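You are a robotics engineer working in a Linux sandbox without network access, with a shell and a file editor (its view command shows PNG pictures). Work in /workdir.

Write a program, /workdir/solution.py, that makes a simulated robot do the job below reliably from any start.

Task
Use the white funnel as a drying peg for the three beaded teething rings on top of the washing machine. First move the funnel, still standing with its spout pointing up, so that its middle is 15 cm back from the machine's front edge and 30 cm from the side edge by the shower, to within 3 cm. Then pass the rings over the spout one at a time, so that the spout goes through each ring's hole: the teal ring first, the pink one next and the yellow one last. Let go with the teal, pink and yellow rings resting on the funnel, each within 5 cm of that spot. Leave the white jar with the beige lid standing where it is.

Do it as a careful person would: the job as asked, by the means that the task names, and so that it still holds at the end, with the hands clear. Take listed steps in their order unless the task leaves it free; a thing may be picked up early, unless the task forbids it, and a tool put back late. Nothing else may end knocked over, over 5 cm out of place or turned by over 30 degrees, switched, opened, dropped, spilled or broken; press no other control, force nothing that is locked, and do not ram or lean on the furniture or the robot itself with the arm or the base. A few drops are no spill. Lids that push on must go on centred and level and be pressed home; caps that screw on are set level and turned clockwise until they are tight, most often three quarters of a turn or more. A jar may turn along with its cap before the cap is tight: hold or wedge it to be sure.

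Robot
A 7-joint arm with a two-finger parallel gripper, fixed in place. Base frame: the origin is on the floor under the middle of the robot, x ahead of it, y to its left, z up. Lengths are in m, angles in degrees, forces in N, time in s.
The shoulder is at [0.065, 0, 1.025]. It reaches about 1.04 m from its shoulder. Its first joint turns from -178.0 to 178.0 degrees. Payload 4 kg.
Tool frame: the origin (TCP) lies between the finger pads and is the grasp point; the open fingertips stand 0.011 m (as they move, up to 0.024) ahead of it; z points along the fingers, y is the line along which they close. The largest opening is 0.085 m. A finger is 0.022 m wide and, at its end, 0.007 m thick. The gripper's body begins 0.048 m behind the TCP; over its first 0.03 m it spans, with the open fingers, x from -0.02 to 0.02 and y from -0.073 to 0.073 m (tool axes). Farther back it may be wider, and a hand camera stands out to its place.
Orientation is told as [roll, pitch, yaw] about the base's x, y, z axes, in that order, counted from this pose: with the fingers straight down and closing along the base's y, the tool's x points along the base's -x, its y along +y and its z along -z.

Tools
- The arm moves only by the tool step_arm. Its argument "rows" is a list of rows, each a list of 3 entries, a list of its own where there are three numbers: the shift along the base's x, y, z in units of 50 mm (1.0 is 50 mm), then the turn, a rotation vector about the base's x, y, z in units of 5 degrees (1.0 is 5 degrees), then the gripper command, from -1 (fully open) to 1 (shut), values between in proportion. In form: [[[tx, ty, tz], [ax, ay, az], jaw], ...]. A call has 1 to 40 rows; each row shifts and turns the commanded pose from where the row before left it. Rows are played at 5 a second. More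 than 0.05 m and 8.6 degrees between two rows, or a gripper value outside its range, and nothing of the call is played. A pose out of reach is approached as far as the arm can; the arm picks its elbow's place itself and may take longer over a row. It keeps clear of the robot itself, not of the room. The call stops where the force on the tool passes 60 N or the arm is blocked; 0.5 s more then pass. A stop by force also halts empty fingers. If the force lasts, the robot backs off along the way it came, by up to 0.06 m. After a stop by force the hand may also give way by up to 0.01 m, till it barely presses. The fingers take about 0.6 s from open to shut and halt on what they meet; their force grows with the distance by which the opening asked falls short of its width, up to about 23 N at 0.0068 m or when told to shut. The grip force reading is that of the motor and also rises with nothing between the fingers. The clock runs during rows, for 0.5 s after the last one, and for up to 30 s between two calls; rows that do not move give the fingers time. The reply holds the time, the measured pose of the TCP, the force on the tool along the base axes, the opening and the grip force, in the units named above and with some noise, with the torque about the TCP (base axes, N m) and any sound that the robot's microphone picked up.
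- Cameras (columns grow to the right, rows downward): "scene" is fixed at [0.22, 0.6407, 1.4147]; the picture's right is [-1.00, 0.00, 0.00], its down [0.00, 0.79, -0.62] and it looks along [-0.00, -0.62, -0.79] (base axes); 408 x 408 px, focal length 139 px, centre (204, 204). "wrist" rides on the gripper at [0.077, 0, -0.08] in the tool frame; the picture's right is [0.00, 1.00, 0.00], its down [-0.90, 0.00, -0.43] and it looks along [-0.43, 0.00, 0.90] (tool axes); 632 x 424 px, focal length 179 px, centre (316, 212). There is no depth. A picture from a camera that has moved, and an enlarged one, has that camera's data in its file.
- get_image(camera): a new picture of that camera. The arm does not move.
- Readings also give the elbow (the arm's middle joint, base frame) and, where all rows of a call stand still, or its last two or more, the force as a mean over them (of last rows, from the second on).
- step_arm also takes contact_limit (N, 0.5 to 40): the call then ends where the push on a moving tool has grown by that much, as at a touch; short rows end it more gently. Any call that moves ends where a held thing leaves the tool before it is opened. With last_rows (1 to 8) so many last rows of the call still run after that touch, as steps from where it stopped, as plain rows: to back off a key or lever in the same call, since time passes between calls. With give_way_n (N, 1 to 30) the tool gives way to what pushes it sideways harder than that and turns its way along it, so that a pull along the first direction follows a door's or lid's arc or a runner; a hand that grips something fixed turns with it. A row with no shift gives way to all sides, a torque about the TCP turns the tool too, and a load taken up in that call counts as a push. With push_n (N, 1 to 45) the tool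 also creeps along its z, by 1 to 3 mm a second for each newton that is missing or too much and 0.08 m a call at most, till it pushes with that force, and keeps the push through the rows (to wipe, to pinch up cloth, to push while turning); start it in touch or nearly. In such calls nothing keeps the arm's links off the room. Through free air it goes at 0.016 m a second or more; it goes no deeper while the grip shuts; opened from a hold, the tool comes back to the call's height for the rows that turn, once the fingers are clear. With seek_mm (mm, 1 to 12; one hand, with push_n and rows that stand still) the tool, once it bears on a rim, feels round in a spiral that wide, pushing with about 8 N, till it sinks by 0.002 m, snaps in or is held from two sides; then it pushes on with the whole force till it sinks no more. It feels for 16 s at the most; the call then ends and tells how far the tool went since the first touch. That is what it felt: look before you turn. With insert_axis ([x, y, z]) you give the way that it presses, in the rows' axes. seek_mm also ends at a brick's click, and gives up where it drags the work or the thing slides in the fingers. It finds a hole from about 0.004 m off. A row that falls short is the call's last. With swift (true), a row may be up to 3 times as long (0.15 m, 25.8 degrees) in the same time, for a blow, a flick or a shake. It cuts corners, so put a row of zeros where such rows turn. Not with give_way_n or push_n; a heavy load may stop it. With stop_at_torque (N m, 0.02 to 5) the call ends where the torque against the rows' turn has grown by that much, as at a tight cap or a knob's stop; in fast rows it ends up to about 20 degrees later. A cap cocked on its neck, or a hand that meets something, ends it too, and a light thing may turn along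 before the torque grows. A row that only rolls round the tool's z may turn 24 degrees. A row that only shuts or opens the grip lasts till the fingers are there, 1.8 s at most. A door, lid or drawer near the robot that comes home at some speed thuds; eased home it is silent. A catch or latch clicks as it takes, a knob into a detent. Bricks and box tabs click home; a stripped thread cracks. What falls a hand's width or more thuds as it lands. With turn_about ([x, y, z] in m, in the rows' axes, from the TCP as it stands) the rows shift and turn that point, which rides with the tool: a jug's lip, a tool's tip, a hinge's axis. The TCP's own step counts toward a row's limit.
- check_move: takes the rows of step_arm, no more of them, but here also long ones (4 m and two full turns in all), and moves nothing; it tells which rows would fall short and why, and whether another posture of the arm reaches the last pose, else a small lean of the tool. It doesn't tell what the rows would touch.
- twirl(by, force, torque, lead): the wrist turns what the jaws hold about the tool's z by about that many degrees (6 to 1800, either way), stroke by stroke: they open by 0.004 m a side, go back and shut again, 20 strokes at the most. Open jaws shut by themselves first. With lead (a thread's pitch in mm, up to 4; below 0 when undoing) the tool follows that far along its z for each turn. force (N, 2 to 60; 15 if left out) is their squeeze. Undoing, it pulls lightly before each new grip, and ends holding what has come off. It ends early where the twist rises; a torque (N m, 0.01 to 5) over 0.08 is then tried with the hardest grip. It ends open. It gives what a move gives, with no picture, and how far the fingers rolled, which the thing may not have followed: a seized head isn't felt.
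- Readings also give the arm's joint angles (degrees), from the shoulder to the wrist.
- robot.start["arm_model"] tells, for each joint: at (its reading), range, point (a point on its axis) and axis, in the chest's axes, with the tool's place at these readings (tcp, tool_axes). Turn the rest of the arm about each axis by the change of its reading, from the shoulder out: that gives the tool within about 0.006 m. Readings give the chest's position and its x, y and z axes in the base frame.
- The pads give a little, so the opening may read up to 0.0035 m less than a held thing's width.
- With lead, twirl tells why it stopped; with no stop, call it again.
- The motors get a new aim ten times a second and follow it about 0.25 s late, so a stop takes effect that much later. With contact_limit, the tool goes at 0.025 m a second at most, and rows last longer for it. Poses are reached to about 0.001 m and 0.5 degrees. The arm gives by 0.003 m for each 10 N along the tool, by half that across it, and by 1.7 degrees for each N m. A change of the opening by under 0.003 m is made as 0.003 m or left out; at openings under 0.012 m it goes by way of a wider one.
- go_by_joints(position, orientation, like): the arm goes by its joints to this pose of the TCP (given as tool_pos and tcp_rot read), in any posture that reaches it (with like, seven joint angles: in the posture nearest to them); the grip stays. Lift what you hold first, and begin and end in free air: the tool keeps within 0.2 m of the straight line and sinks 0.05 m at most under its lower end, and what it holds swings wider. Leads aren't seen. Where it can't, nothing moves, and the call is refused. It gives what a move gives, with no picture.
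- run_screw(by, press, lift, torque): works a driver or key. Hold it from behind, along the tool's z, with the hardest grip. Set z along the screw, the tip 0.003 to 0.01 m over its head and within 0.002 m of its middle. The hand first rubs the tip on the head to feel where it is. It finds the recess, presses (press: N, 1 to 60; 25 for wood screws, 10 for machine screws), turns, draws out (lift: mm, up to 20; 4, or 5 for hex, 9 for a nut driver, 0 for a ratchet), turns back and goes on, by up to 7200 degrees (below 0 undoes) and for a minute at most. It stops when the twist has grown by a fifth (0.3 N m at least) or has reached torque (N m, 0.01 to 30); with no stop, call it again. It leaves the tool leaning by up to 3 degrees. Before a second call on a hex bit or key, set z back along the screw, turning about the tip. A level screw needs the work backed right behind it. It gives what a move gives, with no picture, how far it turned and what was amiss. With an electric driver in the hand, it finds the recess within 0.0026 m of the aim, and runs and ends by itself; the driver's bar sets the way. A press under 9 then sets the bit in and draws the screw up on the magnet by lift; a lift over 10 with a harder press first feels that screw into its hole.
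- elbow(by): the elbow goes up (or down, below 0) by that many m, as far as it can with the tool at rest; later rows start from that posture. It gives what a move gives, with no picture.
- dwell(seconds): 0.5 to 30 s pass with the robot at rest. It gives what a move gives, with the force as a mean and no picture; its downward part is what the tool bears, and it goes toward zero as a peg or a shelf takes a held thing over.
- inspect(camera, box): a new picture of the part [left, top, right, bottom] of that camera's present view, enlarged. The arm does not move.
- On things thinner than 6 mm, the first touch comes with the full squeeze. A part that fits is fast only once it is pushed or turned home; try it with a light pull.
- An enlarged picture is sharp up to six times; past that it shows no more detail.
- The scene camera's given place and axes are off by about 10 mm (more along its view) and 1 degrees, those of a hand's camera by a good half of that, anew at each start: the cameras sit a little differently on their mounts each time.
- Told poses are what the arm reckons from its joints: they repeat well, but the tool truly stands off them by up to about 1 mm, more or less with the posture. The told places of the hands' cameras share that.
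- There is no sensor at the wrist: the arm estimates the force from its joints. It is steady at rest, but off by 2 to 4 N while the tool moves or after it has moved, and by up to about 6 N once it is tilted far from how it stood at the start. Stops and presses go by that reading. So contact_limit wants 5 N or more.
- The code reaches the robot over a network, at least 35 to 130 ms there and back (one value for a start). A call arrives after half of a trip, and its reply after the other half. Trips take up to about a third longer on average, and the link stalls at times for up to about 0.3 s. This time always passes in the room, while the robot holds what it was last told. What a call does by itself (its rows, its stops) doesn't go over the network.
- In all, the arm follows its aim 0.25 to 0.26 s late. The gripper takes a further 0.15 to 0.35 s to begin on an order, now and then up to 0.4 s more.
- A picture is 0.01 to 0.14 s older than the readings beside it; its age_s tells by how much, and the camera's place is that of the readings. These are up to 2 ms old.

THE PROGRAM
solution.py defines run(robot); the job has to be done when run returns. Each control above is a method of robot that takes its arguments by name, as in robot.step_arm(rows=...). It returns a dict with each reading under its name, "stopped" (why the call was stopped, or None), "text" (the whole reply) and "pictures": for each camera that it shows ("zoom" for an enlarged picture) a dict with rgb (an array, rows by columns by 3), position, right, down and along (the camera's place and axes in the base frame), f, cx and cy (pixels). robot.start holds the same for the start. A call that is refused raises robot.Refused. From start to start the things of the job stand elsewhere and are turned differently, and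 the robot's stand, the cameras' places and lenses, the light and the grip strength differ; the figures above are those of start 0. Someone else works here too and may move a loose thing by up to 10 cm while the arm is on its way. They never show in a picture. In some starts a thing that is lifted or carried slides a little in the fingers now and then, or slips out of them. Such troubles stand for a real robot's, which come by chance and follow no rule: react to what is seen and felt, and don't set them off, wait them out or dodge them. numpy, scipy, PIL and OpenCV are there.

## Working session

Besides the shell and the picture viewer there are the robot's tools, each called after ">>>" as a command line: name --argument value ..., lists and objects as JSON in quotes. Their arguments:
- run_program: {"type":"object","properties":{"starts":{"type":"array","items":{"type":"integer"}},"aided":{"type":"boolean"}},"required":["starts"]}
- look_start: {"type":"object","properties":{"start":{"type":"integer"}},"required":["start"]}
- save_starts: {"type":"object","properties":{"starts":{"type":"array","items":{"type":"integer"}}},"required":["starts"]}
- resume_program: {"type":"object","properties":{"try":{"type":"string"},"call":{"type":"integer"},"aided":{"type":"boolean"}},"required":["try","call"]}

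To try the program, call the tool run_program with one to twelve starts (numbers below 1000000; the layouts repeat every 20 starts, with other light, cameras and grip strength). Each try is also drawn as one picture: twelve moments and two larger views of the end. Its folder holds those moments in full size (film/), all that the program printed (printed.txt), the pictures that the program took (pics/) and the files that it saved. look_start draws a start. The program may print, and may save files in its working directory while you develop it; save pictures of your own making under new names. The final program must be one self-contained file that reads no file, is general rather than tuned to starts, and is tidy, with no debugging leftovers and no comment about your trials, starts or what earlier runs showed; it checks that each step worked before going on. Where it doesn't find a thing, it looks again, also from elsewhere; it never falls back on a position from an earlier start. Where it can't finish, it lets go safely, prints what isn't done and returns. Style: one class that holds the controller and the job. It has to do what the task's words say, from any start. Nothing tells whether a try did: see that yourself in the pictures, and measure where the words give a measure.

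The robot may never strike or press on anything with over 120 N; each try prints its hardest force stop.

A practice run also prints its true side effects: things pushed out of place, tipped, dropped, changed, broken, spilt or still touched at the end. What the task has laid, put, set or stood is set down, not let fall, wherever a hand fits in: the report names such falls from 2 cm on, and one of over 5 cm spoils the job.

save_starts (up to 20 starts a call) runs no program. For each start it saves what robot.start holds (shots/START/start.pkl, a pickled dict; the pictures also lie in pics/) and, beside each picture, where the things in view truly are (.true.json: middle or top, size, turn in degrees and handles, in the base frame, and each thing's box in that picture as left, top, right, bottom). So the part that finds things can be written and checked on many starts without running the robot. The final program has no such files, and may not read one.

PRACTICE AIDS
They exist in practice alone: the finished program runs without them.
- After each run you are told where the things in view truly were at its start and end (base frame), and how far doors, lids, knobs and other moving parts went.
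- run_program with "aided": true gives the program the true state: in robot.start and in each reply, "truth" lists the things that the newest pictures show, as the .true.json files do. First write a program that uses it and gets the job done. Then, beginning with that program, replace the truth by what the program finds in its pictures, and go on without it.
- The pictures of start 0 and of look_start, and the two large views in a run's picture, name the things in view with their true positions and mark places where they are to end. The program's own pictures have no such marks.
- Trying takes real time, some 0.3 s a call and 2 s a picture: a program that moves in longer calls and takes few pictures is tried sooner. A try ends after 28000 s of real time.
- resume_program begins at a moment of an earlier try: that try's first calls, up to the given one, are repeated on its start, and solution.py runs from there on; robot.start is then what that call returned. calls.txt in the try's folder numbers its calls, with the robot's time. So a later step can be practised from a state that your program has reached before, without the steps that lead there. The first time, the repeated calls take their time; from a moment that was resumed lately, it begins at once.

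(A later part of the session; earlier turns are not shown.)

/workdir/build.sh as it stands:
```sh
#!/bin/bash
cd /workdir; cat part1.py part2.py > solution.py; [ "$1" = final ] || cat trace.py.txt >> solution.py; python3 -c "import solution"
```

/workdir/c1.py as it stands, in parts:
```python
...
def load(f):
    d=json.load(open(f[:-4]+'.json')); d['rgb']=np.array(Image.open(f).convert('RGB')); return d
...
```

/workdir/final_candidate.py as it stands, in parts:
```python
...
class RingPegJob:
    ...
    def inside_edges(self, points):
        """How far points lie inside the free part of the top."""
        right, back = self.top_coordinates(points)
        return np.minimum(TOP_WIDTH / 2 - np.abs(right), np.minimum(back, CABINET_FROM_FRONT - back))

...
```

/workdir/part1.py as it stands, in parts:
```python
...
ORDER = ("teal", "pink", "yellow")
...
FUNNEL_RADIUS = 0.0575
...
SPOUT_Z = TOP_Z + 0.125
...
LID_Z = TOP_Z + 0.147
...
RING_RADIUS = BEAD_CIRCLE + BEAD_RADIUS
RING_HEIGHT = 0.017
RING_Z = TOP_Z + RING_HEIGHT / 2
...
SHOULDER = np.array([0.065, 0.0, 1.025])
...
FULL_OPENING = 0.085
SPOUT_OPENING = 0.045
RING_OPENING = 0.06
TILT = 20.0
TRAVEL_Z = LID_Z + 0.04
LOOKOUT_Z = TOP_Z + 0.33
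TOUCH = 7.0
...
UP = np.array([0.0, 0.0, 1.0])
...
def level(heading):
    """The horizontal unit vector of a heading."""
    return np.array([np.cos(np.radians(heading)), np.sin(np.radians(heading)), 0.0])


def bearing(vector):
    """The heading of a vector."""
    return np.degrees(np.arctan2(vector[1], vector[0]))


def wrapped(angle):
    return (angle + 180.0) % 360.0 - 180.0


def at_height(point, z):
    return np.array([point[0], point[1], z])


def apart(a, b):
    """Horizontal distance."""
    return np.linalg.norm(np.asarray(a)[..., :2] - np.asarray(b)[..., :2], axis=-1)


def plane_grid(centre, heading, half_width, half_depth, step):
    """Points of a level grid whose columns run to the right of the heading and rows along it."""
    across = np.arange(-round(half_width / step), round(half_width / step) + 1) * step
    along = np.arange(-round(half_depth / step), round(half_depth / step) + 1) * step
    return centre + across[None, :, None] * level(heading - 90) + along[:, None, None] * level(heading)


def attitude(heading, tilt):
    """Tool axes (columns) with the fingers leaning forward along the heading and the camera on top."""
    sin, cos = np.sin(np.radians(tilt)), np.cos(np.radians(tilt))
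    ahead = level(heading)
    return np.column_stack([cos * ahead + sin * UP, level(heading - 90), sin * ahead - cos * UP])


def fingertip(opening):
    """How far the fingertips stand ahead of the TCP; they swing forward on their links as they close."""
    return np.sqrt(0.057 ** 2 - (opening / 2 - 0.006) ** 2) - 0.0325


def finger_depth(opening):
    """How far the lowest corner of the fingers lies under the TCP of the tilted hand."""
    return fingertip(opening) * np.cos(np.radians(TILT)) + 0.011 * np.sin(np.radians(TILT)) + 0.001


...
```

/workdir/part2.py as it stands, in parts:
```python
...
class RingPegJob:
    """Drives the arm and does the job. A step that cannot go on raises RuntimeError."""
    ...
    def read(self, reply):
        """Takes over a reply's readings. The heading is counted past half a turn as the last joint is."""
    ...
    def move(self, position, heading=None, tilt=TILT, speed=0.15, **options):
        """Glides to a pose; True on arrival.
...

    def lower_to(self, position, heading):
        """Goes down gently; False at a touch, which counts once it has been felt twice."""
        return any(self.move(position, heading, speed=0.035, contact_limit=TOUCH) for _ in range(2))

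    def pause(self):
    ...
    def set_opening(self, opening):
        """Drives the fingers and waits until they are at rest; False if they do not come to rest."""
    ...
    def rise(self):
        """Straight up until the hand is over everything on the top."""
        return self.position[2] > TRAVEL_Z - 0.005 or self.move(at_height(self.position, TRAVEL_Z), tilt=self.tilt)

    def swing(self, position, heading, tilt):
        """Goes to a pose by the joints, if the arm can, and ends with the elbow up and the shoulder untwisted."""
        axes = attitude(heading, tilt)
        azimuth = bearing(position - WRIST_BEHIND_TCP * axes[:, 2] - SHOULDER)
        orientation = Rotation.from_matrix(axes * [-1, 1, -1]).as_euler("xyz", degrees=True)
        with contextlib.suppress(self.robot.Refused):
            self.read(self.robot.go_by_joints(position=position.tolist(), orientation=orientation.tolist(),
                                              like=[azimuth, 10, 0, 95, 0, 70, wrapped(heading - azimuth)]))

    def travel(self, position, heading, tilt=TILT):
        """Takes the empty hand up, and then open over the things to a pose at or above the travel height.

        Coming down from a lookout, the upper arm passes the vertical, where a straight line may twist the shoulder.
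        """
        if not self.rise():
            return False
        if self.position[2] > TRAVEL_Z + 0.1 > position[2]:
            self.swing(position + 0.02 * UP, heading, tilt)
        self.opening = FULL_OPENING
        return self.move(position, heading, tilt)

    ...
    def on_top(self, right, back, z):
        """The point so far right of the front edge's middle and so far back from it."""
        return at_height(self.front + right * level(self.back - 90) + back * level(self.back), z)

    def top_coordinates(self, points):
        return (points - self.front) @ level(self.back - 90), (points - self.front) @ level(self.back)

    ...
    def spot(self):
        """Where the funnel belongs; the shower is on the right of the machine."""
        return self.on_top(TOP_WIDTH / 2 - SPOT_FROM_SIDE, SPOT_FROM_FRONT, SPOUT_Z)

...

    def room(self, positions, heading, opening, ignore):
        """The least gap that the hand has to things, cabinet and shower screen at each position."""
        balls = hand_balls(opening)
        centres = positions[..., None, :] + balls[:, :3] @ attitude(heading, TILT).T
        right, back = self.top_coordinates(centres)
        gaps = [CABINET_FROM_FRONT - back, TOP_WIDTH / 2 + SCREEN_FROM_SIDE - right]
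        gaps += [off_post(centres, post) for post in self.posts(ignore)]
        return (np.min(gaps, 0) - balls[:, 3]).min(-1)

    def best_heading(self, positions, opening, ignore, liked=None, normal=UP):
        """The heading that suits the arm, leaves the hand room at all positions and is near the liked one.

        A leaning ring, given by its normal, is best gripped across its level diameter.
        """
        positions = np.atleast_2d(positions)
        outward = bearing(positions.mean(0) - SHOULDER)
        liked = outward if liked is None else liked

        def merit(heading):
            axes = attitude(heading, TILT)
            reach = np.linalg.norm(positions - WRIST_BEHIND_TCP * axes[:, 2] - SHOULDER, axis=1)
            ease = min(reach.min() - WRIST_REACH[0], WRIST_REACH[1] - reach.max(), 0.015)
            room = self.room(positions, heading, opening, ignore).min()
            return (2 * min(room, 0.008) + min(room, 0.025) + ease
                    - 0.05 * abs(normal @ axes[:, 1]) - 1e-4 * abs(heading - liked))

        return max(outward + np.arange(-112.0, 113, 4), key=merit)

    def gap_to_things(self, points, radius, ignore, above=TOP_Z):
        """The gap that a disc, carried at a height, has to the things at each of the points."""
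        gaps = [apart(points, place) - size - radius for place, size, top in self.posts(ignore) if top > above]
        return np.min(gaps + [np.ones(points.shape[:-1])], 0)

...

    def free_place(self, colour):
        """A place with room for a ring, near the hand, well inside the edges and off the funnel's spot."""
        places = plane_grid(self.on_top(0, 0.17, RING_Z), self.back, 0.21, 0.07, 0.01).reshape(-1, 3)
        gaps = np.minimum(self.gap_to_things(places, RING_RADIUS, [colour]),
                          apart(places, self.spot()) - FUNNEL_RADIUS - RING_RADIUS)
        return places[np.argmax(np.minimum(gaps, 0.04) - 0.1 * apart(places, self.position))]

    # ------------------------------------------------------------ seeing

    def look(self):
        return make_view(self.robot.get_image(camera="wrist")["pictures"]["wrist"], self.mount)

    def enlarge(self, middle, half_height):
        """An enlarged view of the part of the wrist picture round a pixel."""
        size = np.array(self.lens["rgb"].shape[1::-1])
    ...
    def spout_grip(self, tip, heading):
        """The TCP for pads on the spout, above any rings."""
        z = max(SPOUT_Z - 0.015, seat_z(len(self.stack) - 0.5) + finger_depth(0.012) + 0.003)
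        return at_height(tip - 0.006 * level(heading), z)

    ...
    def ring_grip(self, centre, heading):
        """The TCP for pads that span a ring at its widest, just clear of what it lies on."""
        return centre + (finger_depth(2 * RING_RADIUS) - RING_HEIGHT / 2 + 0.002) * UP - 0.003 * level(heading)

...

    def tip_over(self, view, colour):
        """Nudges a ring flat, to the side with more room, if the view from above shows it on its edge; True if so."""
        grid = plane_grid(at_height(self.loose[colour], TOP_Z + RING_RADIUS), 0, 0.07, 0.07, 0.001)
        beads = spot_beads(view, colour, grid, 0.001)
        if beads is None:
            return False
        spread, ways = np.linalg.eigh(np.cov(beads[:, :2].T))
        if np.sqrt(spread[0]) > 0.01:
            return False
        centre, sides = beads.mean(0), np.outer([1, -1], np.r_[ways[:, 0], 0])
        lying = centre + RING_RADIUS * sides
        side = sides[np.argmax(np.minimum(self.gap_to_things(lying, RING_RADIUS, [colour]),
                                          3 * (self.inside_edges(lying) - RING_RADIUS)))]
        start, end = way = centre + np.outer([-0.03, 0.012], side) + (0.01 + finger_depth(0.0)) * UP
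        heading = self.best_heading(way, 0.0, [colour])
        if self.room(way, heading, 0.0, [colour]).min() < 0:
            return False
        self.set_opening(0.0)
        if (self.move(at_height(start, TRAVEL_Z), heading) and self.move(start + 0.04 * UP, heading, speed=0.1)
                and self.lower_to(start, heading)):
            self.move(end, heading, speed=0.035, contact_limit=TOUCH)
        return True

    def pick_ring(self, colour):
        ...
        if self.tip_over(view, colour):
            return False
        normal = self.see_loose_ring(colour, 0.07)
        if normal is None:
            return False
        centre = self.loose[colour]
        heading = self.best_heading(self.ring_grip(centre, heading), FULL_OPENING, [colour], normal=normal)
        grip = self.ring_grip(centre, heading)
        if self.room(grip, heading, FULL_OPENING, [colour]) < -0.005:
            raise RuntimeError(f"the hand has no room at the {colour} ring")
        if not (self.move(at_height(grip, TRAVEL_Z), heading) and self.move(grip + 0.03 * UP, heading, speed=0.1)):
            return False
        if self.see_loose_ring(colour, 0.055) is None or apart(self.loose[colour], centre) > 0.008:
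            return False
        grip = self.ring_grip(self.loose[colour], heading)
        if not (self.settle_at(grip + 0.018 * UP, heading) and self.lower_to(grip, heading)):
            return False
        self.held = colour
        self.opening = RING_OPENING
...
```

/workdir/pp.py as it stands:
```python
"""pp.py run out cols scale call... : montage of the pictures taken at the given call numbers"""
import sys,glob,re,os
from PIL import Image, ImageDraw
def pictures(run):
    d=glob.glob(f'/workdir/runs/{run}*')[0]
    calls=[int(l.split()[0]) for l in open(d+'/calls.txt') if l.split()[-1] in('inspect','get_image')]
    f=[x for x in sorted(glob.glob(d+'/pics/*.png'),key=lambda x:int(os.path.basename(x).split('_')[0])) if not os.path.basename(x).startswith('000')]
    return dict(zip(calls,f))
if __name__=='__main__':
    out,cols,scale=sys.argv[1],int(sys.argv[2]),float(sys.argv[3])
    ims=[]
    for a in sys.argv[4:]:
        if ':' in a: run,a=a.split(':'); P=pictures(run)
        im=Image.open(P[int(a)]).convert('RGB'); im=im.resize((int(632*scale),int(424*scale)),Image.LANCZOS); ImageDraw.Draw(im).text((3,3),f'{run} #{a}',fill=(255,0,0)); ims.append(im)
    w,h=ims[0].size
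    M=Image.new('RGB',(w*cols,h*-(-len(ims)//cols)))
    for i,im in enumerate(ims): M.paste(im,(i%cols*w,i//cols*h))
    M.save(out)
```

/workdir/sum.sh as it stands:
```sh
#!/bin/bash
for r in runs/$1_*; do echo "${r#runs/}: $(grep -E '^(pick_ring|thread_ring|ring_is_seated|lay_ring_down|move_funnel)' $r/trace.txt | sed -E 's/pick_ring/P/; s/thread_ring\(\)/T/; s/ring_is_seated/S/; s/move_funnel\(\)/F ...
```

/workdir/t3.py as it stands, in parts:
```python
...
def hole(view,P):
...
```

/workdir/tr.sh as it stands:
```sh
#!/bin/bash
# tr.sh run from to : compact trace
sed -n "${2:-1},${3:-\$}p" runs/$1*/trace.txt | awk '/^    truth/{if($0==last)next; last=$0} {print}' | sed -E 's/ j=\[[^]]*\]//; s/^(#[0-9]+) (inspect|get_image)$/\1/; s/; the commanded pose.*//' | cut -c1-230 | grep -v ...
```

View /workdir/runs/052_start523/film.png

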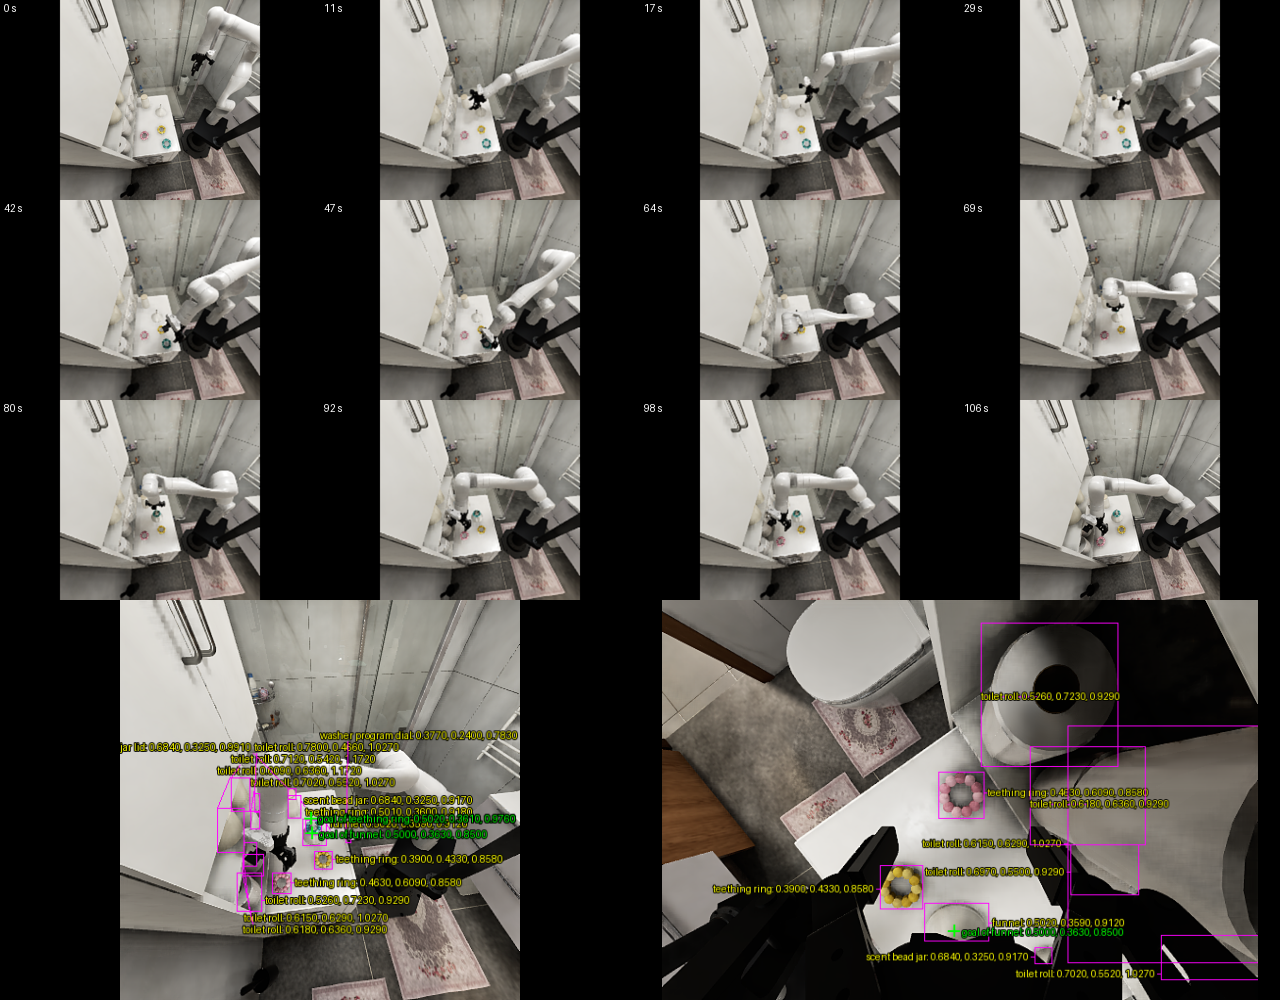

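```bash
cd /workdir; export OMP_NUM_THREADS=1 OPENBLAS_NUM_THREADS=1; python3 pp.py /tmp/m.png 2 1.0 052_start523:61 65 68 71 74 75; ls; cat trace.py.txt; ls shots | head -100 | tr '\n' ' '
```

```text
build.sh
c1.py
c10.py
c11.py
c12.py
c2.py
c3.py
c4.py
c5.py
c6.py
c7.py
c8.py
c9.py
dev.py
exp4.txt
exp5.txt
exp6.txt
exp7.txt
exp_release.py.txt
exp_release2.py.txt
exp_release3.py.txt
final_candidate.py
fits.pkl
fitset.py
fk.py
grip.pkl
held.py
inject.py.txt
mont.py
mounts.pkl
old.py
p1b.py
part1.py
part1_v1.py
part1_v2.py
part1_v3.py
part1_v4.py
part1_v5.py
part1_v6.py
part2.py
part2_v1.py
part2_v2.py
part2_v3.py
part2_v4.py
part2_v5.py
part2_v6.py
pics
pp.py
runs
shots
sm.py
solution.py
spouts.pkl
start0
sum.sh
t1.py
t10.py
t11.py
t12.py
t13.py
t14.py
t15.py
t16.py
t17.py
t18.py
t19.py
t2.py
t20.py
t21.py
t22.py
t23.py
t24.py
t3.py
t4.py
t5.py
t6.py
t7.py
t8.py
t9.py
tr.sh
trace.py.txt
v
vis.py


_LOG = []
def _short(x):
    if isinstance(x, dict):
        return '{view}' if 'grey' in x else '{' + ' '.join(f'{k}={_short(v)}' for k, v in x.items()) + '}'
    if isinstance(x, np.ndarray):
        return str(np.round(x, 4).tolist()) if x.size < 8 else 'arr'
    if isinstance(x, (tuple, list)):
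        return '(' + ', '.join(_short(v) for v in x) + ')'
    if isinstance(x, (float, np.floating)):
        return f'{x:.4g}'
    return str(x)
def _traced(name, f, skip, args=True):
    def g(*a, **k):
        r = f(*a, **k)
        _LOG.append(f"{name}({_short(a[skip:])[1:-1] if args else ''}) -> {_short(r)}")
        return r
    return g
for _n in ('fit_ring', 'fit_mount', 'spot_spout'):
    globals()[_n] = _traced(_n, globals()[_n], 1)
for _n in ('find_top', 'spot_funnel'):
    globals()[_n] = _traced(_n, globals()[_n], 1, False)
for _n in ('tip_over', 'note_beads', 'see_top_ring', 'carry_ring', 'funnel_target', 'funnel_route', 'survey', 'pick_ring', 'thread_ring', 'note_things', 'move_funnel', 'free_place', 'lay_ring_down', 'ring_is_seated', 'best_heading'):
    if hasattr(RingPegJob, _n):
        setattr(RingPegJob, _n, _traced(_n, getattr(RingPegJob, _n), 1, _n not in ('best_heading', 'see_spout', 'note_things')))
_sr = spot_ring
def spot_ring(view, colour, grid, step):
    r = _sr(view, colour, grid, step)
    if step < 0.0015: _LOG.append(f'spot_ring({colour}) -> {_short(r)}')
    return r
class _Spy:
    def __init__(s, robot):
        s.r = robot; s.start = robot.start; s.Refused = robot.Refused; s.n = 0; s.p = 0
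    def __getattr__(s, name):
        def g(**k):
            r = getattr(s.r, name)(**k); s.n += 1
            if 'tool_pos' in r:
                extra = [l for l in r['text'].split('\n') if not l.startswith(('joints allow','stopped')) and l.split(':')[0] not in ('mean force', 'clock', 'tool_pos', 'tcp_rot', 'wrist_force', 'torque', 'width', 'grasp_force', 'joint angles', 'elbow', 'chest position', 'chest axes')]
                _LOG.append(f"#{s.n} t={r['clock']} n={len(k.get('rows', []))}{'c' if 'contact_limit' in k else ''} {r['tool_pos']} {r['tcp_rot']} F{r['wrist_force']} w={r['width']} g={r['grasp_force']} j={[round(j) for j in r['joint angles']]} {r['stopped'] or ''} {extra or ''}")
            else:
                _LOG.append(f'#{s.n} {name}')
            if r.get('truth') and name != 'step_arm':
                _LOG.append('    truth ' + ' '.join(f"{t['name'][:4]}{t['centre']}/{t.get('tilt')}" for t in r['truth'] if t['name'] in ('funnel', 'teething ring')))
            return r
        return g
_run = run
def run(robot):
    try:
        _run(_Spy(robot))
    finally:
        open('trace.txt', 'w').write('\n'.join(_LOG) + '\n')
0 1 10 105 106 109 11 113 117 118 12 125 126 129 13 133 137 138 14 145 146 149 15 153 157 158 16 17 177 18 19 197 2 3 300 301 302 303 304 305 306 307 308 309 310 311 312 313 314 315 316 317 318 319 320 321 322 323 324 325 326 327 328 329 330 331 332 333 334 335 336 337 338 339 340 341 342 343 344 345 346 347 348 349 350 351 352 353 354 355 356 357 358 359 360 361 362 363 364 365 
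```

View /tmp/m.png

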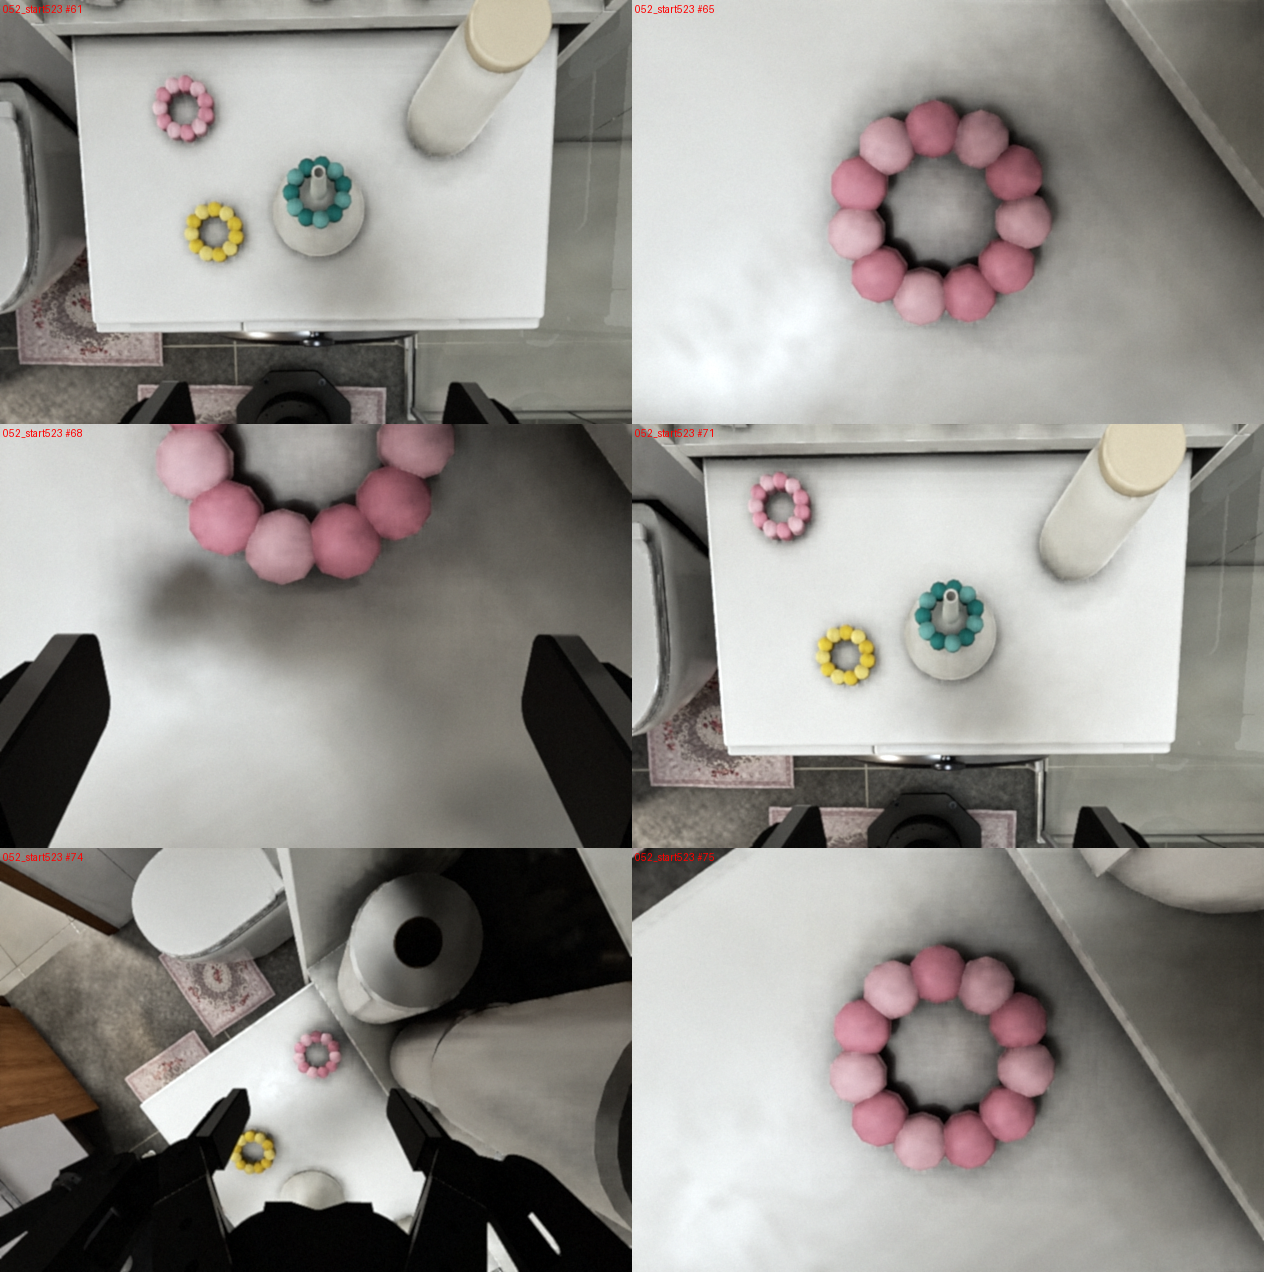

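```bash
cd /workdir; cp part1.py part1_v7.py; cp part2.py part2_v7.py; ls shots/3 shots/3/pics; python3 - <<'E'
import json,glob
for f in glob.glob('/workdir/shots/3/pics/*.true.json'):
    print(f); d=json.load(open(f))
    for t in (d if isinstance(d,list) else d.get('things',d)): print(str(t)[:260])
E
grep -l "tip_over.*True" runs/*/trace.txt | head; cat inject.py.txt
```

```text
shots/3:
pics
start.pkl

shots/3/pics:
000_scene.json
000_scene.png
000_scene.true.json
000_wrist.json
000_wrist.png
000_wrist.true.json
/workdir/shots/3/pics/000_wrist.true.json
{'name': 'funnel', 'centre': [0.508, 0.291, 0.912], 'size': [0.115, 0.115, 0.125], 'yaw': -126.0, 'tilt': 0, 'foot_top_z': [0.85, 0.975], 'box': [279, 270, 316, 326]}
{'name': 'washer top', 'top': [0.5, 0.363, 0.85], 'size': [0.54, 0.268], 'yaw': -45.0}
{'name': 'teething ring', 'centre': [0.292, 0.496, 0.858], 'size': [0.074, 0.064, 0.017], 'yaw': -176.0, 'tilt': 0, 'foot_top_z': [0.85, 0.867], 'box': [359, 210, 389, 237]}
{'name': 'teething ring', 'centre': [0.472, 0.559, 0.858], 'size': [0.074, 0.064, 0.017], 'yaw': -29.0, 'tilt': 0, 'foot_top_z': [0.85, 0.867], 'box': [374, 267, 388, 288]}
{'name': 'teething ring', 'centre': [0.39, 0.433, 0.858], 'size': [0.074, 0.064, 0.017], 'yaw': -25.0, 'tilt': 0, 'foot_top_z': [0.85, 0.867], 'box': [333, 244, 360, 267]}
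{'name': 'scent bead jar', 'centre': [0.684, 0.325, 0.917], 'size': [0.088, 0.086, 0.135], 'yaw': 9.0, 'tilt': 0, 'foot_top_z': [0.85, 0.985], 'box': [296, 313, 322, 366]}
/workdir/shots/3/pics/000_scene.true.json
{'name': 'funnel', 'centre': [0.508, 0.291, 0.912], 'size': [0.115, 0.115, 0.125], 'yaw': -126.0, 'tilt': 0, 'foot_top_z': [0.85, 0.975], 'box': [126, 198, 154, 230]}
{'name': 'washer top', 'top': [0.5, 0.363, 0.85], 'size': [0.54, 0.268], 'yaw': -45.0}
{'name': 'teething ring', 'centre': [0.292, 0.496, 0.858], 'size': [0.074, 0.064, 0.017], 'yaw': -176.0, 'tilt': 0, 'foot_top_z': [0.85, 0.867], 'box': [171, 261, 193, 285]}
{'name': 'teething ring', 'centre': [0.472, 0.559, 0.858], 'size': [0.074, 0.064, 0.017], 'yaw': -29.0, 'tilt': 0, 'foot_top_z': [0.85, 0.867], 'box': [109, 276, 134, 303]}
{'name': 'teething ring', 'centre': [0.39, 0.433, 0.858], 'size': [0.074, 0.064, 0.017], 'yaw': -25.0, 'tilt': 0, 'foot_top_z': [0.85, 0.867], 'box': [148, 242, 169, 263]}
{'name': 'scent bead jar', 'centre': [0.684, 0.325, 0.917], 'size': [0.088, 0.086, 0.135], 'yaw': 9.0, 'tilt': 0, 'foot_top_z': [0.85, 0.985], 'box': [68, 198, 107, 231]}
runs/016_start55/trace.txt
runs/017_start43/trace.txt
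runs/018_start55/trace.txt


_done = set()
_ready = RingPegJob.bring_to_spout
def _drop(self):
    self.set_opening(FULL_OPENING); self.set_opening(0.0)
def _inject(self):
    r = _ready(self)
    if r and self.held not in _done:
        _done.add(self.held)
        rng = np.random.default_rng(int(self.lens['rgb'].sum()) + len(_done))
        off = rng.uniform(0.015, 0.065)
        self.move(self.position + (0.043 - off) * level(self.heading), speed=0.05)
        _LOG.append(f'DROP {self.held} at {off:.3f}')
        _drop(self)
    return r
RingPegJob.bring_to_spout = _inject
```

```bash
cd /workdir; export OMP_NUM_THREADS=1 OPENBLAS_NUM_THREADS=1
python3 - <<'E'
import re
p1=open('part1.py').read()
p1=p1.replace('''TILT = 20.0
''','''TILT = 20.0
PULLING_TILT = 40.0
''')
p1=p1.replace('''def finger_depth(opening):
    """How far the lowest corner of the fingers lies under the TCP of the tilted hand."""
    return fingertip(opening) * np.cos(np.radians(TILT)) + 0.011 * np.sin(np.radians(TILT)) + 0.001
''','''def finger_depth(opening, tilt=TILT):
    """How far the lowest corner of the fingers lies under the TCP of the tilted hand."""
    return fingertip(opening) * np.cos(np.radians(tilt)) + 0.011 * np.sin(np.radians(tilt)) + 0.001
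''')
open('part1.py','w').write(p1)
s=open('part2.py').read()
def rep(a,b):
    global s
    assert s.count(a)==1,(s.count(a),a)
    s=s.replace(a,b)
rep('''    def lower_to(self, position, heading):
        """Goes down gently; False at a touch, which counts once it has been felt twice."""
        return any(self.move(position, heading, speed=0.035, contact_limit=TOUCH) for _ in range(2))
''','''    def lower_to(self, position, heading, tilt=TILT):
        """Goes down gently; False at a touch, which counts once it has been felt twice."""
        return any(self.move(position, heading, tilt, speed=0.035, contact_limit=TOUCH) for _ in range(2))
''')
rep('''        """Takes the empty hand up, and then open over the things to a pose at or above the travel height.

        Coming down from a lookout, the upper arm passes the vertical, where a straight line may twist the shoulder.
        """
        if not self.rise():
            return False
''','''        """Takes the empty hand up, and then open over the things to a pose at or above the travel height.

        It stays short of a pose that is too near the cabinet.
        Coming down from a lookout, the upper arm passes the vertical, where a straight line may twist the shoulder.
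        """
        if not self.rise():
            return False
        position = position + min(self.room(position, heading, FULL_OPENING, [], tilt), 0) * level(self.back)
''')
rep('''    def room(self, positions, heading, opening, ignore):''','''    def room(self, positions, heading, opening, ignore, tilt=TILT):''')
rep('''balls[:, :3] @ attitude(heading, TILT).T''','''balls[:, :3] @ attitude(heading, tilt).T''')
rep('''    def best_heading(self, positions, opening, ignore, liked=None, normal=UP):''','''    def best_heading(self, positions, opening, ignore, liked=None, normal=UP, tilt=TILT):''')
rep('''            axes = attitude(heading, TILT)
            reach =''','''            axes = attitude(heading, tilt)
            reach =''')
rep('''            room = self.room(positions, heading, opening, ignore).min()''','''            room = self.room(positions, heading, opening, ignore, tilt).min()''')
rep('''    def free_place(self, colour):
        """A place with room for a ring, near the hand, well inside the edges and off the funnel's spot."""
        places = plane_grid(self.on_top(0, 0.17, RING_Z), self.back, 0.21, 0.07, 0.01).reshape(-1, 3)
        gaps = np.minimum(self.gap_to_things(places, RING_RADIUS, [colour]),
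                          apart(places, self.spot()) - FUNNEL_RADIUS - RING_RADIUS)
        return places[np.argmax(np.minimum(gaps, 0.04) - 0.1 * apart(places, self.position))]
''','''    def free_place(self, colour):
        """A place with room for a ring, near the hand, well inside the edges and off the funnel's spot.

        A ring that is not in the hand has to be able to slide there.
        """
        places = plane_grid(self.on_top(0, 0.17, RING_Z), self.back, 0.21, 0.07, 0.01).reshape(-1, 3)
        gaps = np.minimum(self.gap_to_things(places, RING_RADIUS, [colour]),
                          apart(places, self.spot()) - FUNNEL_RADIUS - RING_RADIUS)
        merit = np.minimum(gaps, 0.04) - 0.1 * apart(places, self.position)
        if self.held != colour:
            passing = self.gap_to_things(np.linspace(self.loose[colour], places, 30), RING_RADIUS, [colour])
            merit += 20 * np.minimum(passing.min(0) - min(passing[0, 0], 0.006), 0)
        return places[np.argmax(merit)]
''')
rep('''    def tip_over(self, view, colour):''','''    def stroke(self, start, end, colour, tilt):
        """Draws the closed fingertips from one point at a ring to another; False if the hand has no room for it."""
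        way = np.linspace(start, end, 8) + finger_depth(0.0, tilt) * UP
        heading = self.best_heading(way, 0.0, [colour], tilt=tilt)
        way -= (fingertip(0.0) * np.sin(np.radians(tilt)) - 0.004) * level(heading)
        if self.room(way, heading, 0.0, [colour], tilt).min() < 0:
            return False
        self.set_opening(0.0)
        approach = at_height(way[-1], TRAVEL_Z), at_height(way[0], TRAVEL_Z), way[0] + 0.04 * UP
        if all(self.move(point, heading, tilt, speed=0.1) for point in approach) and self.lower_to(way[0], heading, tilt):
            self.move(way[-1], heading, tilt, speed=0.035, contact_limit=TOUCH)
        return True

    def pull_clear(self, colour):
        """Slides a ring that the open hand has no room at to a free place, with the fingertips in its hole."""
        under = (RING_HEIGHT / 2 - 0.002) * UP
        if not self.stroke(self.loose[colour] - under, self.free_place(colour) - under, colour, PULLING_TILT):
            raise RuntimeError(f"the hand has no room at the {colour} ring")

    def tip_over(self, view, colour):''')
rep('''        start, end = way = centre + np.outer([-0.03, 0.012], side) + (0.01 + finger_depth(0.0)) * UP
        heading = self.best_heading(way, 0.0, [colour])
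        if self.room(way, heading, 0.0, [colour]).min() < 0:
            return False
        self.set_opening(0.0)
        if (self.move(at_height(start, TRAVEL_Z), heading) and self.move(start + 0.04 * UP, heading, speed=0.1)
                and self.lower_to(start, heading)):
            self.move(end, heading, speed=0.035, contact_limit=TOUCH)
        return True
''','''        return self.stroke(centre - 0.03 * side + 0.01 * UP, centre + 0.012 * side + 0.01 * UP, colour, TILT)
''')
rep('''        if self.room(grip, heading, FULL_OPENING, [colour]) < -0.005:
            raise RuntimeError(f"the hand has no room at the {colour} ring")
''','''        if self.room(grip, heading, FULL_OPENING, [colour]) < 0:
            self.pull_clear(colour)
            return False
''')
open('part2.py','w').write(s)
E
sed -i "s/for _n in ('tip_over', /for _n in ('tip_over', 'stroke', 'pull_clear', /" trace.py.txt
./build.sh
cat > mc.py <<'E'
import json,sys,numpy as np
import solution as S
from solution import *
def layout(n):
    T={}
    for cam in ('wrist','scene'):
        for t in json.load(open(f'shots/{n}/pics/000_{cam}.true.json')):
            T[(t['name'],tuple(t.get('centre',t.get('top',[]))))]=t
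    T=list(T.values())
    top=[t for t in T if t['name']=='washer top'][0]
    j=RingPegJob.__new__(RingPegJob)
    c=np.array(top['top']); out=bearing(c-SHOULDER)
    j.back=min([top['yaw']+90,top['yaw']-90],key=lambda h:abs(wrapped(h-out)))
    j.front=c-0.15*level(j.back)
    j.funnel=at_height([t for t in T if t['name']=='funnel'][0]['centre'],SPOUT_Z)
    j.jar=at_height([t for t in T if t['name']=='scent bead jar'][0]['centre'],LID_Z)
    j.loose={c:at_height(t['centre'],RING_Z) for c,t in zip(ORDER,[t for t in T if t['name']=='teething ring'])}
    j.stack=[]; j.held=None
    return j
def ringroom(j,c):
    h=j.best_heading(j.ring_grip(j.loose[c],j.back),FULL_OPENING,[c])
    h=j.best_heading(j.ring_grip(j.loose[c],h),FULL_OPENING,[c])
    return j.room(j.ring_grip(j.loose[c],h),h,FULL_OPENING,[c]),h
def funnelroom(j):
    way=np.linspace(j.spout_grip(j.funnel,j.back),j.spout_grip(j.spot(),j.back),6)
    h=j.best_heading(way,SPOUT_OPENING,['funnel'])
    return j.room(j.spout_grip(j.funnel,h),h,SPOUT_OPENING,['funnel'])
if __name__=='__main__':
    for n in range(20):
        j=layout(n); f=lambda p:'(%.2f,%.2f)'%j.top_coordinates(p)
        fr=funnelroom(j); fu=f(j.funnel); j.funnel=j.spot()
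        print(n,'funnel',fu,'%.3f'%fr,'jar',f(j.jar),' '.join(f(p)+'%.3f'%ringroom(j,c)[0] for c,p in j.loose.items()))
E
python3 mc.py
```

```text
Traceback (most recent call last):
  File "/workdir/mc.py", line 30, in <module>
    j=layout(n); f=lambda p:'(%.2f,%.2f)'%j.top_coordinates(p)
  File "/workdir/mc.py", line 8, in layout
    T[(t['name'],tuple(t.get('centre',t.get('top',[]))))]=t
       ~^^^^^^^^
TypeError: string indices must be integers, not 'str'
```

```bash
cd /workdir; export OMP_NUM_THREADS=1 OPENBLAS_NUM_THREADS=1
sed -i "s/\.true\.json')):/.true.json'))['things']:/" mc.py; python3 mc.py
```

```text
0 funnel (0.07,0.25) 0.029 jar (0.22,0.20) (-0.21,0.10)0.065 (-0.23,0.26)0.027 (-0.06,0.04)0.041
1 funnel (0.11,0.08) 0.052 jar (0.25,0.09) (-0.20,0.03)0.043 (-0.26,0.22)0.050 (-0.11,0.12)0.026
2 funnel (0.24,0.13) 0.058 jar (0.24,0.25) (-0.23,0.06)0.026 (-0.25,0.21)0.065 (-0.12,0.09)0.026
3 funnel (0.06,0.10) 0.095 jar (0.16,0.25) (-0.24,0.10)0.024 (-0.16,0.27)0.020 (-0.13,0.12)0.025
4 funnel (0.08,0.06) 0.114 jar (0.16,0.25) (-0.26,0.13)0.065 (-0.14,0.29)0.002 (-0.11,0.08)0.026
5 funnel (0.22,0.09) 0.082 jar (0.14,0.24) (-0.26,0.08)0.032 (-0.25,0.19)0.041 (-0.14,0.05)0.037
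6 funnel (0.12,0.06) 0.111 jar (0.19,0.25) (-0.23,0.12)0.027 (-0.20,0.28)0.006 (-0.12,0.09)0.027
7 funnel (0.23,0.13) 0.066 jar (0.18,0.27) (-0.25,0.08)0.043 (-0.16,0.18)0.040 (-0.12,0.04)0.051
8 funnel (0.21,0.09) 0.095 jar (0.14,0.26) (-0.20,0.09)0.027 (-0.26,0.22)0.057 (-0.11,0.08)0.021
9 funnel (0.12,0.12) 0.069 jar (0.25,0.18) (-0.23,0.12)0.025 (-0.16,0.25)0.026 (-0.12,0.15)0.025
10 funnel (0.18,0.13) 0.073 jar (0.15,0.28) (-0.26,0.07)0.041 (-0.24,0.18)0.039 (-0.13,0.12)0.026
11 funnel (0.03,0.08) 0.071 jar (0.20,0.08) (-0.25,0.12)0.029 (-0.24,0.24)0.029 (-0.13,0.11)0.025
12 funnel (0.22,0.13) 0.082 jar (0.03,0.27) (-0.25,0.08)0.067 (-0.12,0.18)0.026 (-0.09,0.04)0.049
13 funnel (0.23,0.10) 0.070 jar (0.13,0.26) (-0.24,0.08)0.078 (-0.17,0.28)0.008 (-0.06,0.04)0.048
14 funnel (0.07,0.11) 0.095 jar (0.16,0.27) (-0.20,0.07)0.025 (-0.23,0.20)0.071 (-0.11,0.08)0.027
15 funnel (0.17,0.14) 0.096 jar (0.04,0.27) (-0.23,0.07)0.079 (-0.25,0.21)0.068 (-0.03,0.04)0.036
16 funnel (0.06,0.06) 0.121 jar (0.16,0.26) (-0.21,0.13)0.026 (-0.14,0.25)0.025 (-0.11,0.08)0.026
17 funnel (0.15,0.11) 0.068 jar (0.19,0.25) (-0.21,0.06)0.030 (-0.13,0.21)0.033 (-0.08,0.04)0.033
18 funnel (0.07,0.10) 0.139 jar (0.24,0.27) (-0.26,0.10)0.043 (-0.15,0.19)0.043 (-0.12,0.09)0.025
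19 funnel (0.09,0.19) 0.052 jar (0.22,0.24) (-0.22,0.05)0.045 (-0.27,0.26)0.026 (-0.19,0.16)0.039
```

```bash
cd /workdir; export OMP_NUM_THREADS=1 OPENBLAS_NUM_THREADS=1; nproc
cat > mc2.py <<'E'
from mc import *
from multiprocessing import Pool
def one(n):
    rng=np.random.default_rng(n); out=[]
    for k in range(60):
        j=layout(n); f0=j.funnel.copy(); j.funnel=j.spot()
        i=rng.integers(3); c=ORDER[i]
        for d in ORDER[:i]: del j.loose[d]; j.stack.append(d)
        while True:
            p=j.loose[c]+rng.uniform(0.04,0.10)*level(rng.uniform(0,360))
            if j.inside_edges(p)>RING_RADIUS and j.gap_to_things(p[None],RING_RADIUS,[c])[0]>0.001: break
        j.loose[c]=p
        r,h=ringroom(j,c)
        rec=dict(n=n,c=c,room=r,at=j.top_coordinates(p))
        if r<0:
            j.position=at_height(p-0.03*level(h),TRAVEL_Z)
            place=j.free_place(c); under=(RING_HEIGHT/2-0.002)*UP; t=PULLING_TILT
            way=np.linspace(p-under,place-under,8)+finger_depth(0,t)*UP
            hh=j.best_heading(way,0.0,[c],tilt=t); way-=(fingertip(0)*np.sin(np.radians(t))-0.004)*level(hh)
            rec['pull']=j.room(way,hh,0.0,[c],t).min(); rec['len']=apart(p,place); rec['h']=wrapped(hh-j.back)
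            rec['pass']=j.gap_to_things(np.linspace(p,place,40),RING_RADIUS,[c]).min()
            j.loose[c]=place+(p-place)/rec['len']*0.011; rec['after']=ringroom(j,c)[0]
        out.append(rec)
    fo=[]
    for k in range(30):
        j=layout(n)
        while True:
            p=j.funnel+rng.uniform(0.04,0.10)*level(rng.uniform(0,360))
            if j.inside_edges(p)>FUNNEL_RADIUS and j.gap_to_things(p[None],FUNNEL_RADIUS,['funnel'])[0]>0.001: break
        j.funnel=p; fo.append((n,funnelroom(j),j.top_coordinates(p)))
    return out,fo
if __name__=='__main__':
    R=Pool(4).map(one,range(20)); A=[r for a,b in R for r in a]; F=[r for a,b in R for r in b]
    P=[r for r in A if 'pull' in r]
    print(len(A),'room<0',len(P),'room<-5mm',sum(r['room']<-0.005 for r in A))
    for k in ('pull','len','pass','after','h'): print(k,np.round(np.percentile([r[k] for r in P],[0,5,50,95,100]),3))
    for r in P:
        if r['pull']<0.003 or r['after']<0.002 or r['pass']<0.001: print({k:np.round(v,3).tolist() if k!='c' else v for k,v in r.items()})
    print('funnel',len(F),[(n,round(r,3),np.round(p,2).tolist()) for n,r,p in F if r<0.003])
E
time python3 mc2.py
```

```text
1
1200 room<0 33 room<-5mm 26
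pull [0.006 0.011 0.018 0.03  0.031]
len [0.053 0.055 0.065 0.156 0.16 ]
pass [0.034 0.035 0.047 0.123 0.134]
after [0.025 0.025 0.025 0.027 0.027]
h [-12.324  -4.753  11.576  42.538  53.282]
funnel 600 []
real	0m19.627s
user	0m37.564s
sys	0m0.252s
```

>>> run_program --starts '[523]'

```text
start 523: the program ran to its end; ended at 179 s after 130 calls; force stops 0; side effects: none; picture: runs/053_start523/film.png
truly, at the start (base frame, m): funnel middle [0.508, 0.291, 0.912], turned -126.0 degrees; washer top top [0.5, 0.363, 0.85], turned -45.0 degrees; teething ring middle [0.292, 0.496, 0.858], turned -176.0 degrees; teething ring middle [0.472, 0.559, 0.858], turned -29.0 degrees; teething ring middle [0.39, 0.433, 0.858], turned -25.0 degrees; scent bead jar middle [0.684, 0.325, 0.917], turned 9.0 degrees
truly, at the end (base frame, m): funnel middle [0.499, 0.358, 0.912], turned -127.0 degrees; teething ring middle [0.498, 0.359, 0.918], turned 67.0 degrees; teething ring middle [0.498, 0.358, 0.935], turned -177.0 degrees; teething ring middle [0.498, 0.358, 0.952], turned -117.0 degrees; scent bead jar middle [0.684, 0.325, 0.917], turned 9.0 degrees; jar lid middle [0.684, 0.325, 0.991], turned 9.0 degrees; washer program dial middle [0.377, 0.24, 0.783], turned to 0.0 degrees (shut 0.0, open 310.0); toilet roll middle [0.712, 0.542, 1.172], turned -25.0 degrees; toilet roll middle [0.609, 0.636, 1.172], turned -72.0 degrees
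truly, parts that move: washer program dial turns from 0 (shut) to 310 (open) degrees: 0 at the start, 0 to 0 on the way, 0 at the end; detergent drawer slides from 0 (shut) to 170 (open) mm: 0 at the start, 0 to 0 on the way, 0 at the end; washer door turns from 0 (shut) to 125 (open) degrees: 0 at the start, 0 to 0 on the way, 0 at the end
Done: the funnel is 2 mm from its spot and bears the rings in the order teal, pink, yellow.
```

```bash
cd /workdir; ./sum.sh 053; n=$(grep -n 'pull_clear' runs/053_start523/trace.txt | head -1 | cut -d: -f1); ./tr.sh 053_start523 $((n-32)) $((n+30))
```

```text
053_start523: F Pt T St Pp T Sp Py T Sy  | sed: invalid option -- '3'
Usage: sed [OPTION]... {script-only-if-no-other-script} [input-file]...

  -n, --quiet, --silent
                 suppress automatic printing of pattern space
      --debug
                 annotate program execution
  -e script, --expression=script
                 add the script to the commands to be executed
  -f script-file, --file=script-file
                 add the contents of script-file to the commands to be executed
  --follow-symlinks
                 follow symlinks when processing in place
  -i[SUFFIX], --in-place[=SUFFIX]
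                 edit files in place (makes backup if SUFFIX supplied)
  -l N, --line-length=N
                 specify the desired line-wrap length for the 'l' command
  --posix
                 disable all GNU extensions.
  -E, -r, --regexp-extended
                 use extended regular expressions in the script
                 (for portability use POSIX -E).
  -s, --separate
                 consider files as separate rather than as a single,
                 continuous long stream.
      --sandbox
                 operate in sandbox mode (disable e/r/w commands).
  -u, --unbuffered
                 load minimal amounts of data from the input files and flush
                 the output buffers more often
  -z, --null-data
                 separate lines by NUL characters
      --help     display this help and exit
      --version  output version information and exit

If no -e, --expression, -f, or --file option is given, then the first
non-option argument is taken as the sed script to interpret.  All
remaining arguments are names of input files; if no input files are
specified, then the standard input is read.

GNU sed home page: <https://www.gnu.org/software/sed/>.
General help using GNU software: <https://www.gnu.org/gethelp/>.
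```

View /workdir/runs/053_start523/film.png

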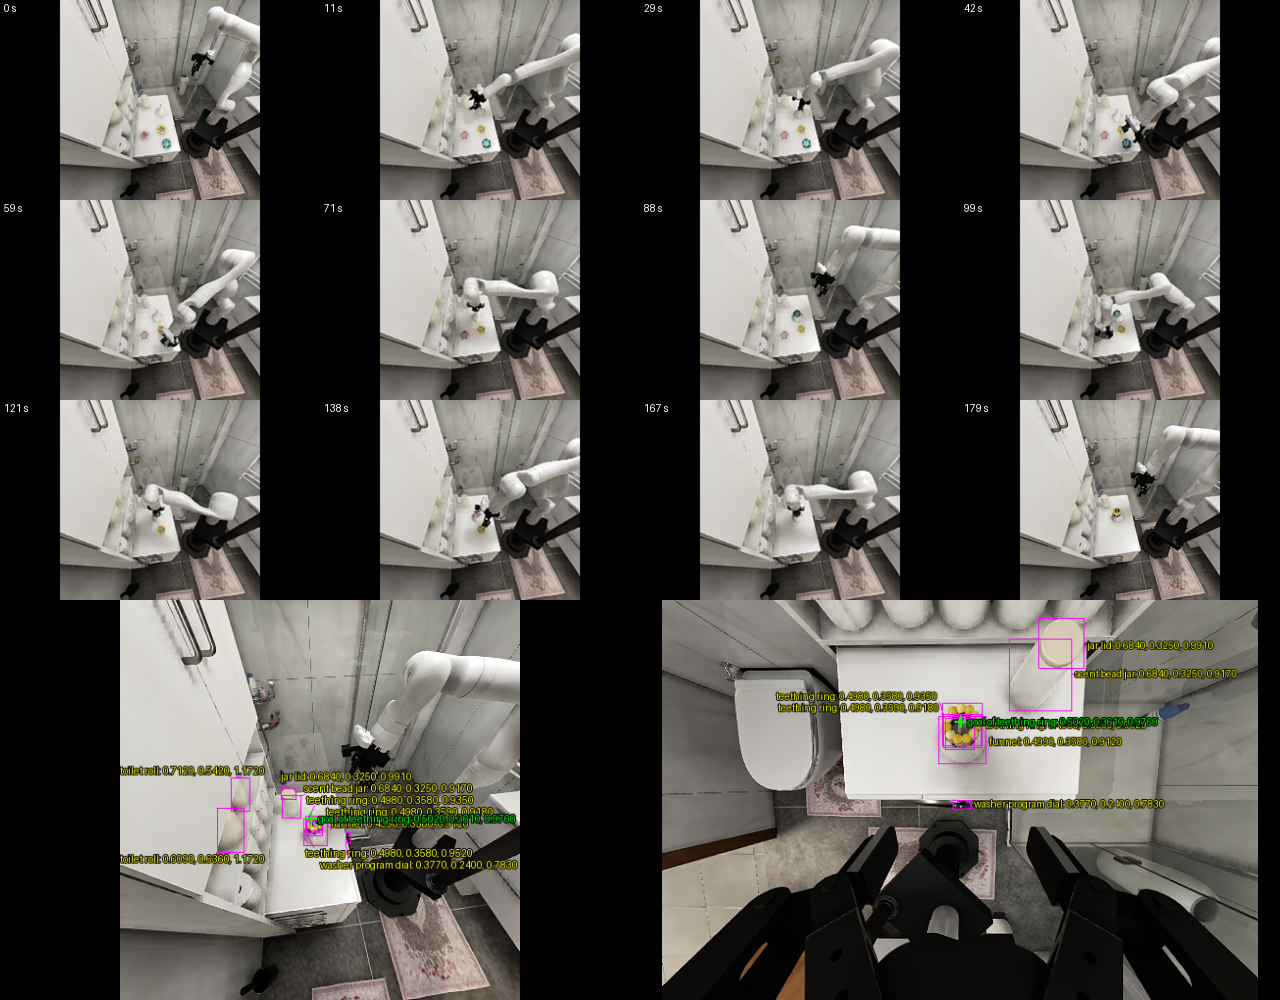

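```bash
cd /workdir; cat > resume.py.txt <<'E'


_init = _Spy.__init__
def _resumed(s, robot):
    _init(s, robot)
    s.start = dict(robot.dwell(seconds=0.5)); s.start['pictures'] = robot.get_image(camera='wrist')['pictures']
_Spy.__init__ = _resumed
E
./build.sh; cat resume.py.txt >> solution.py
```

```text
(no output)
```

>>> resume_program --try "052_start523" --call 71

```text
start 523: the program ran to its end; ended at 268 s after 124 calls; force stops 0; side effects: none; picture: runs/054_start523/film.png
truly, at the start (base frame, m): funnel middle [0.508, 0.291, 0.912], turned -126.0 degrees; washer top top [0.5, 0.363, 0.85], turned -45.0 degrees; teething ring middle [0.292, 0.496, 0.858], turned -176.0 degrees; teething ring middle [0.472, 0.559, 0.858], turned -29.0 degrees; teething ring middle [0.39, 0.433, 0.858], turned -25.0 degrees; scent bead jar middle [0.684, 0.325, 0.917], turned 9.0 degrees
truly, at the end (base frame, m): funnel middle [0.502, 0.359, 0.912], turned -126.0 degrees; teething ring middle [0.501, 0.36, 0.918], turned 68.0 degrees; teething ring middle [0.501, 0.36, 0.935], turned -176.0 degrees; teething ring middle [0.501, 0.36, 0.952], turned -117.0 degrees; scent bead jar middle [0.684, 0.325, 0.917], turned 9.0 degrees; jar lid middle [0.684, 0.325, 0.991], turned 9.0 degrees; washer program dial middle [0.377, 0.24, 0.783], turned to 0.0 degrees (shut 0.0, open 310.0); toilet roll middle [0.712, 0.542, 1.172], turned -25.0 degrees; toilet roll middle [0.609, 0.636, 1.172], turned -72.0 degrees
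truly, parts that move: washer program dial turns from 0 (shut) to 310 (open) degrees: 0 at the start, 0 to 0 on the way, 0 at the end; washer temperature button slides from 0 (shut) to 3 (open) mm: -0 at the start, -0 to -0 on the way, -0 at the end; detergent drawer slides from 0 (shut) to 170 (open) mm: 0 at the start, 0 to 0 on the way, 0 at the end; washer door turns from 0 (shut) to 125 (open) degrees: 0 at the start, 0 to 0 on the way, 0 at the end
Done: the funnel is 4 mm from its spot and bears the rings in the order teal, pink, yellow.
```

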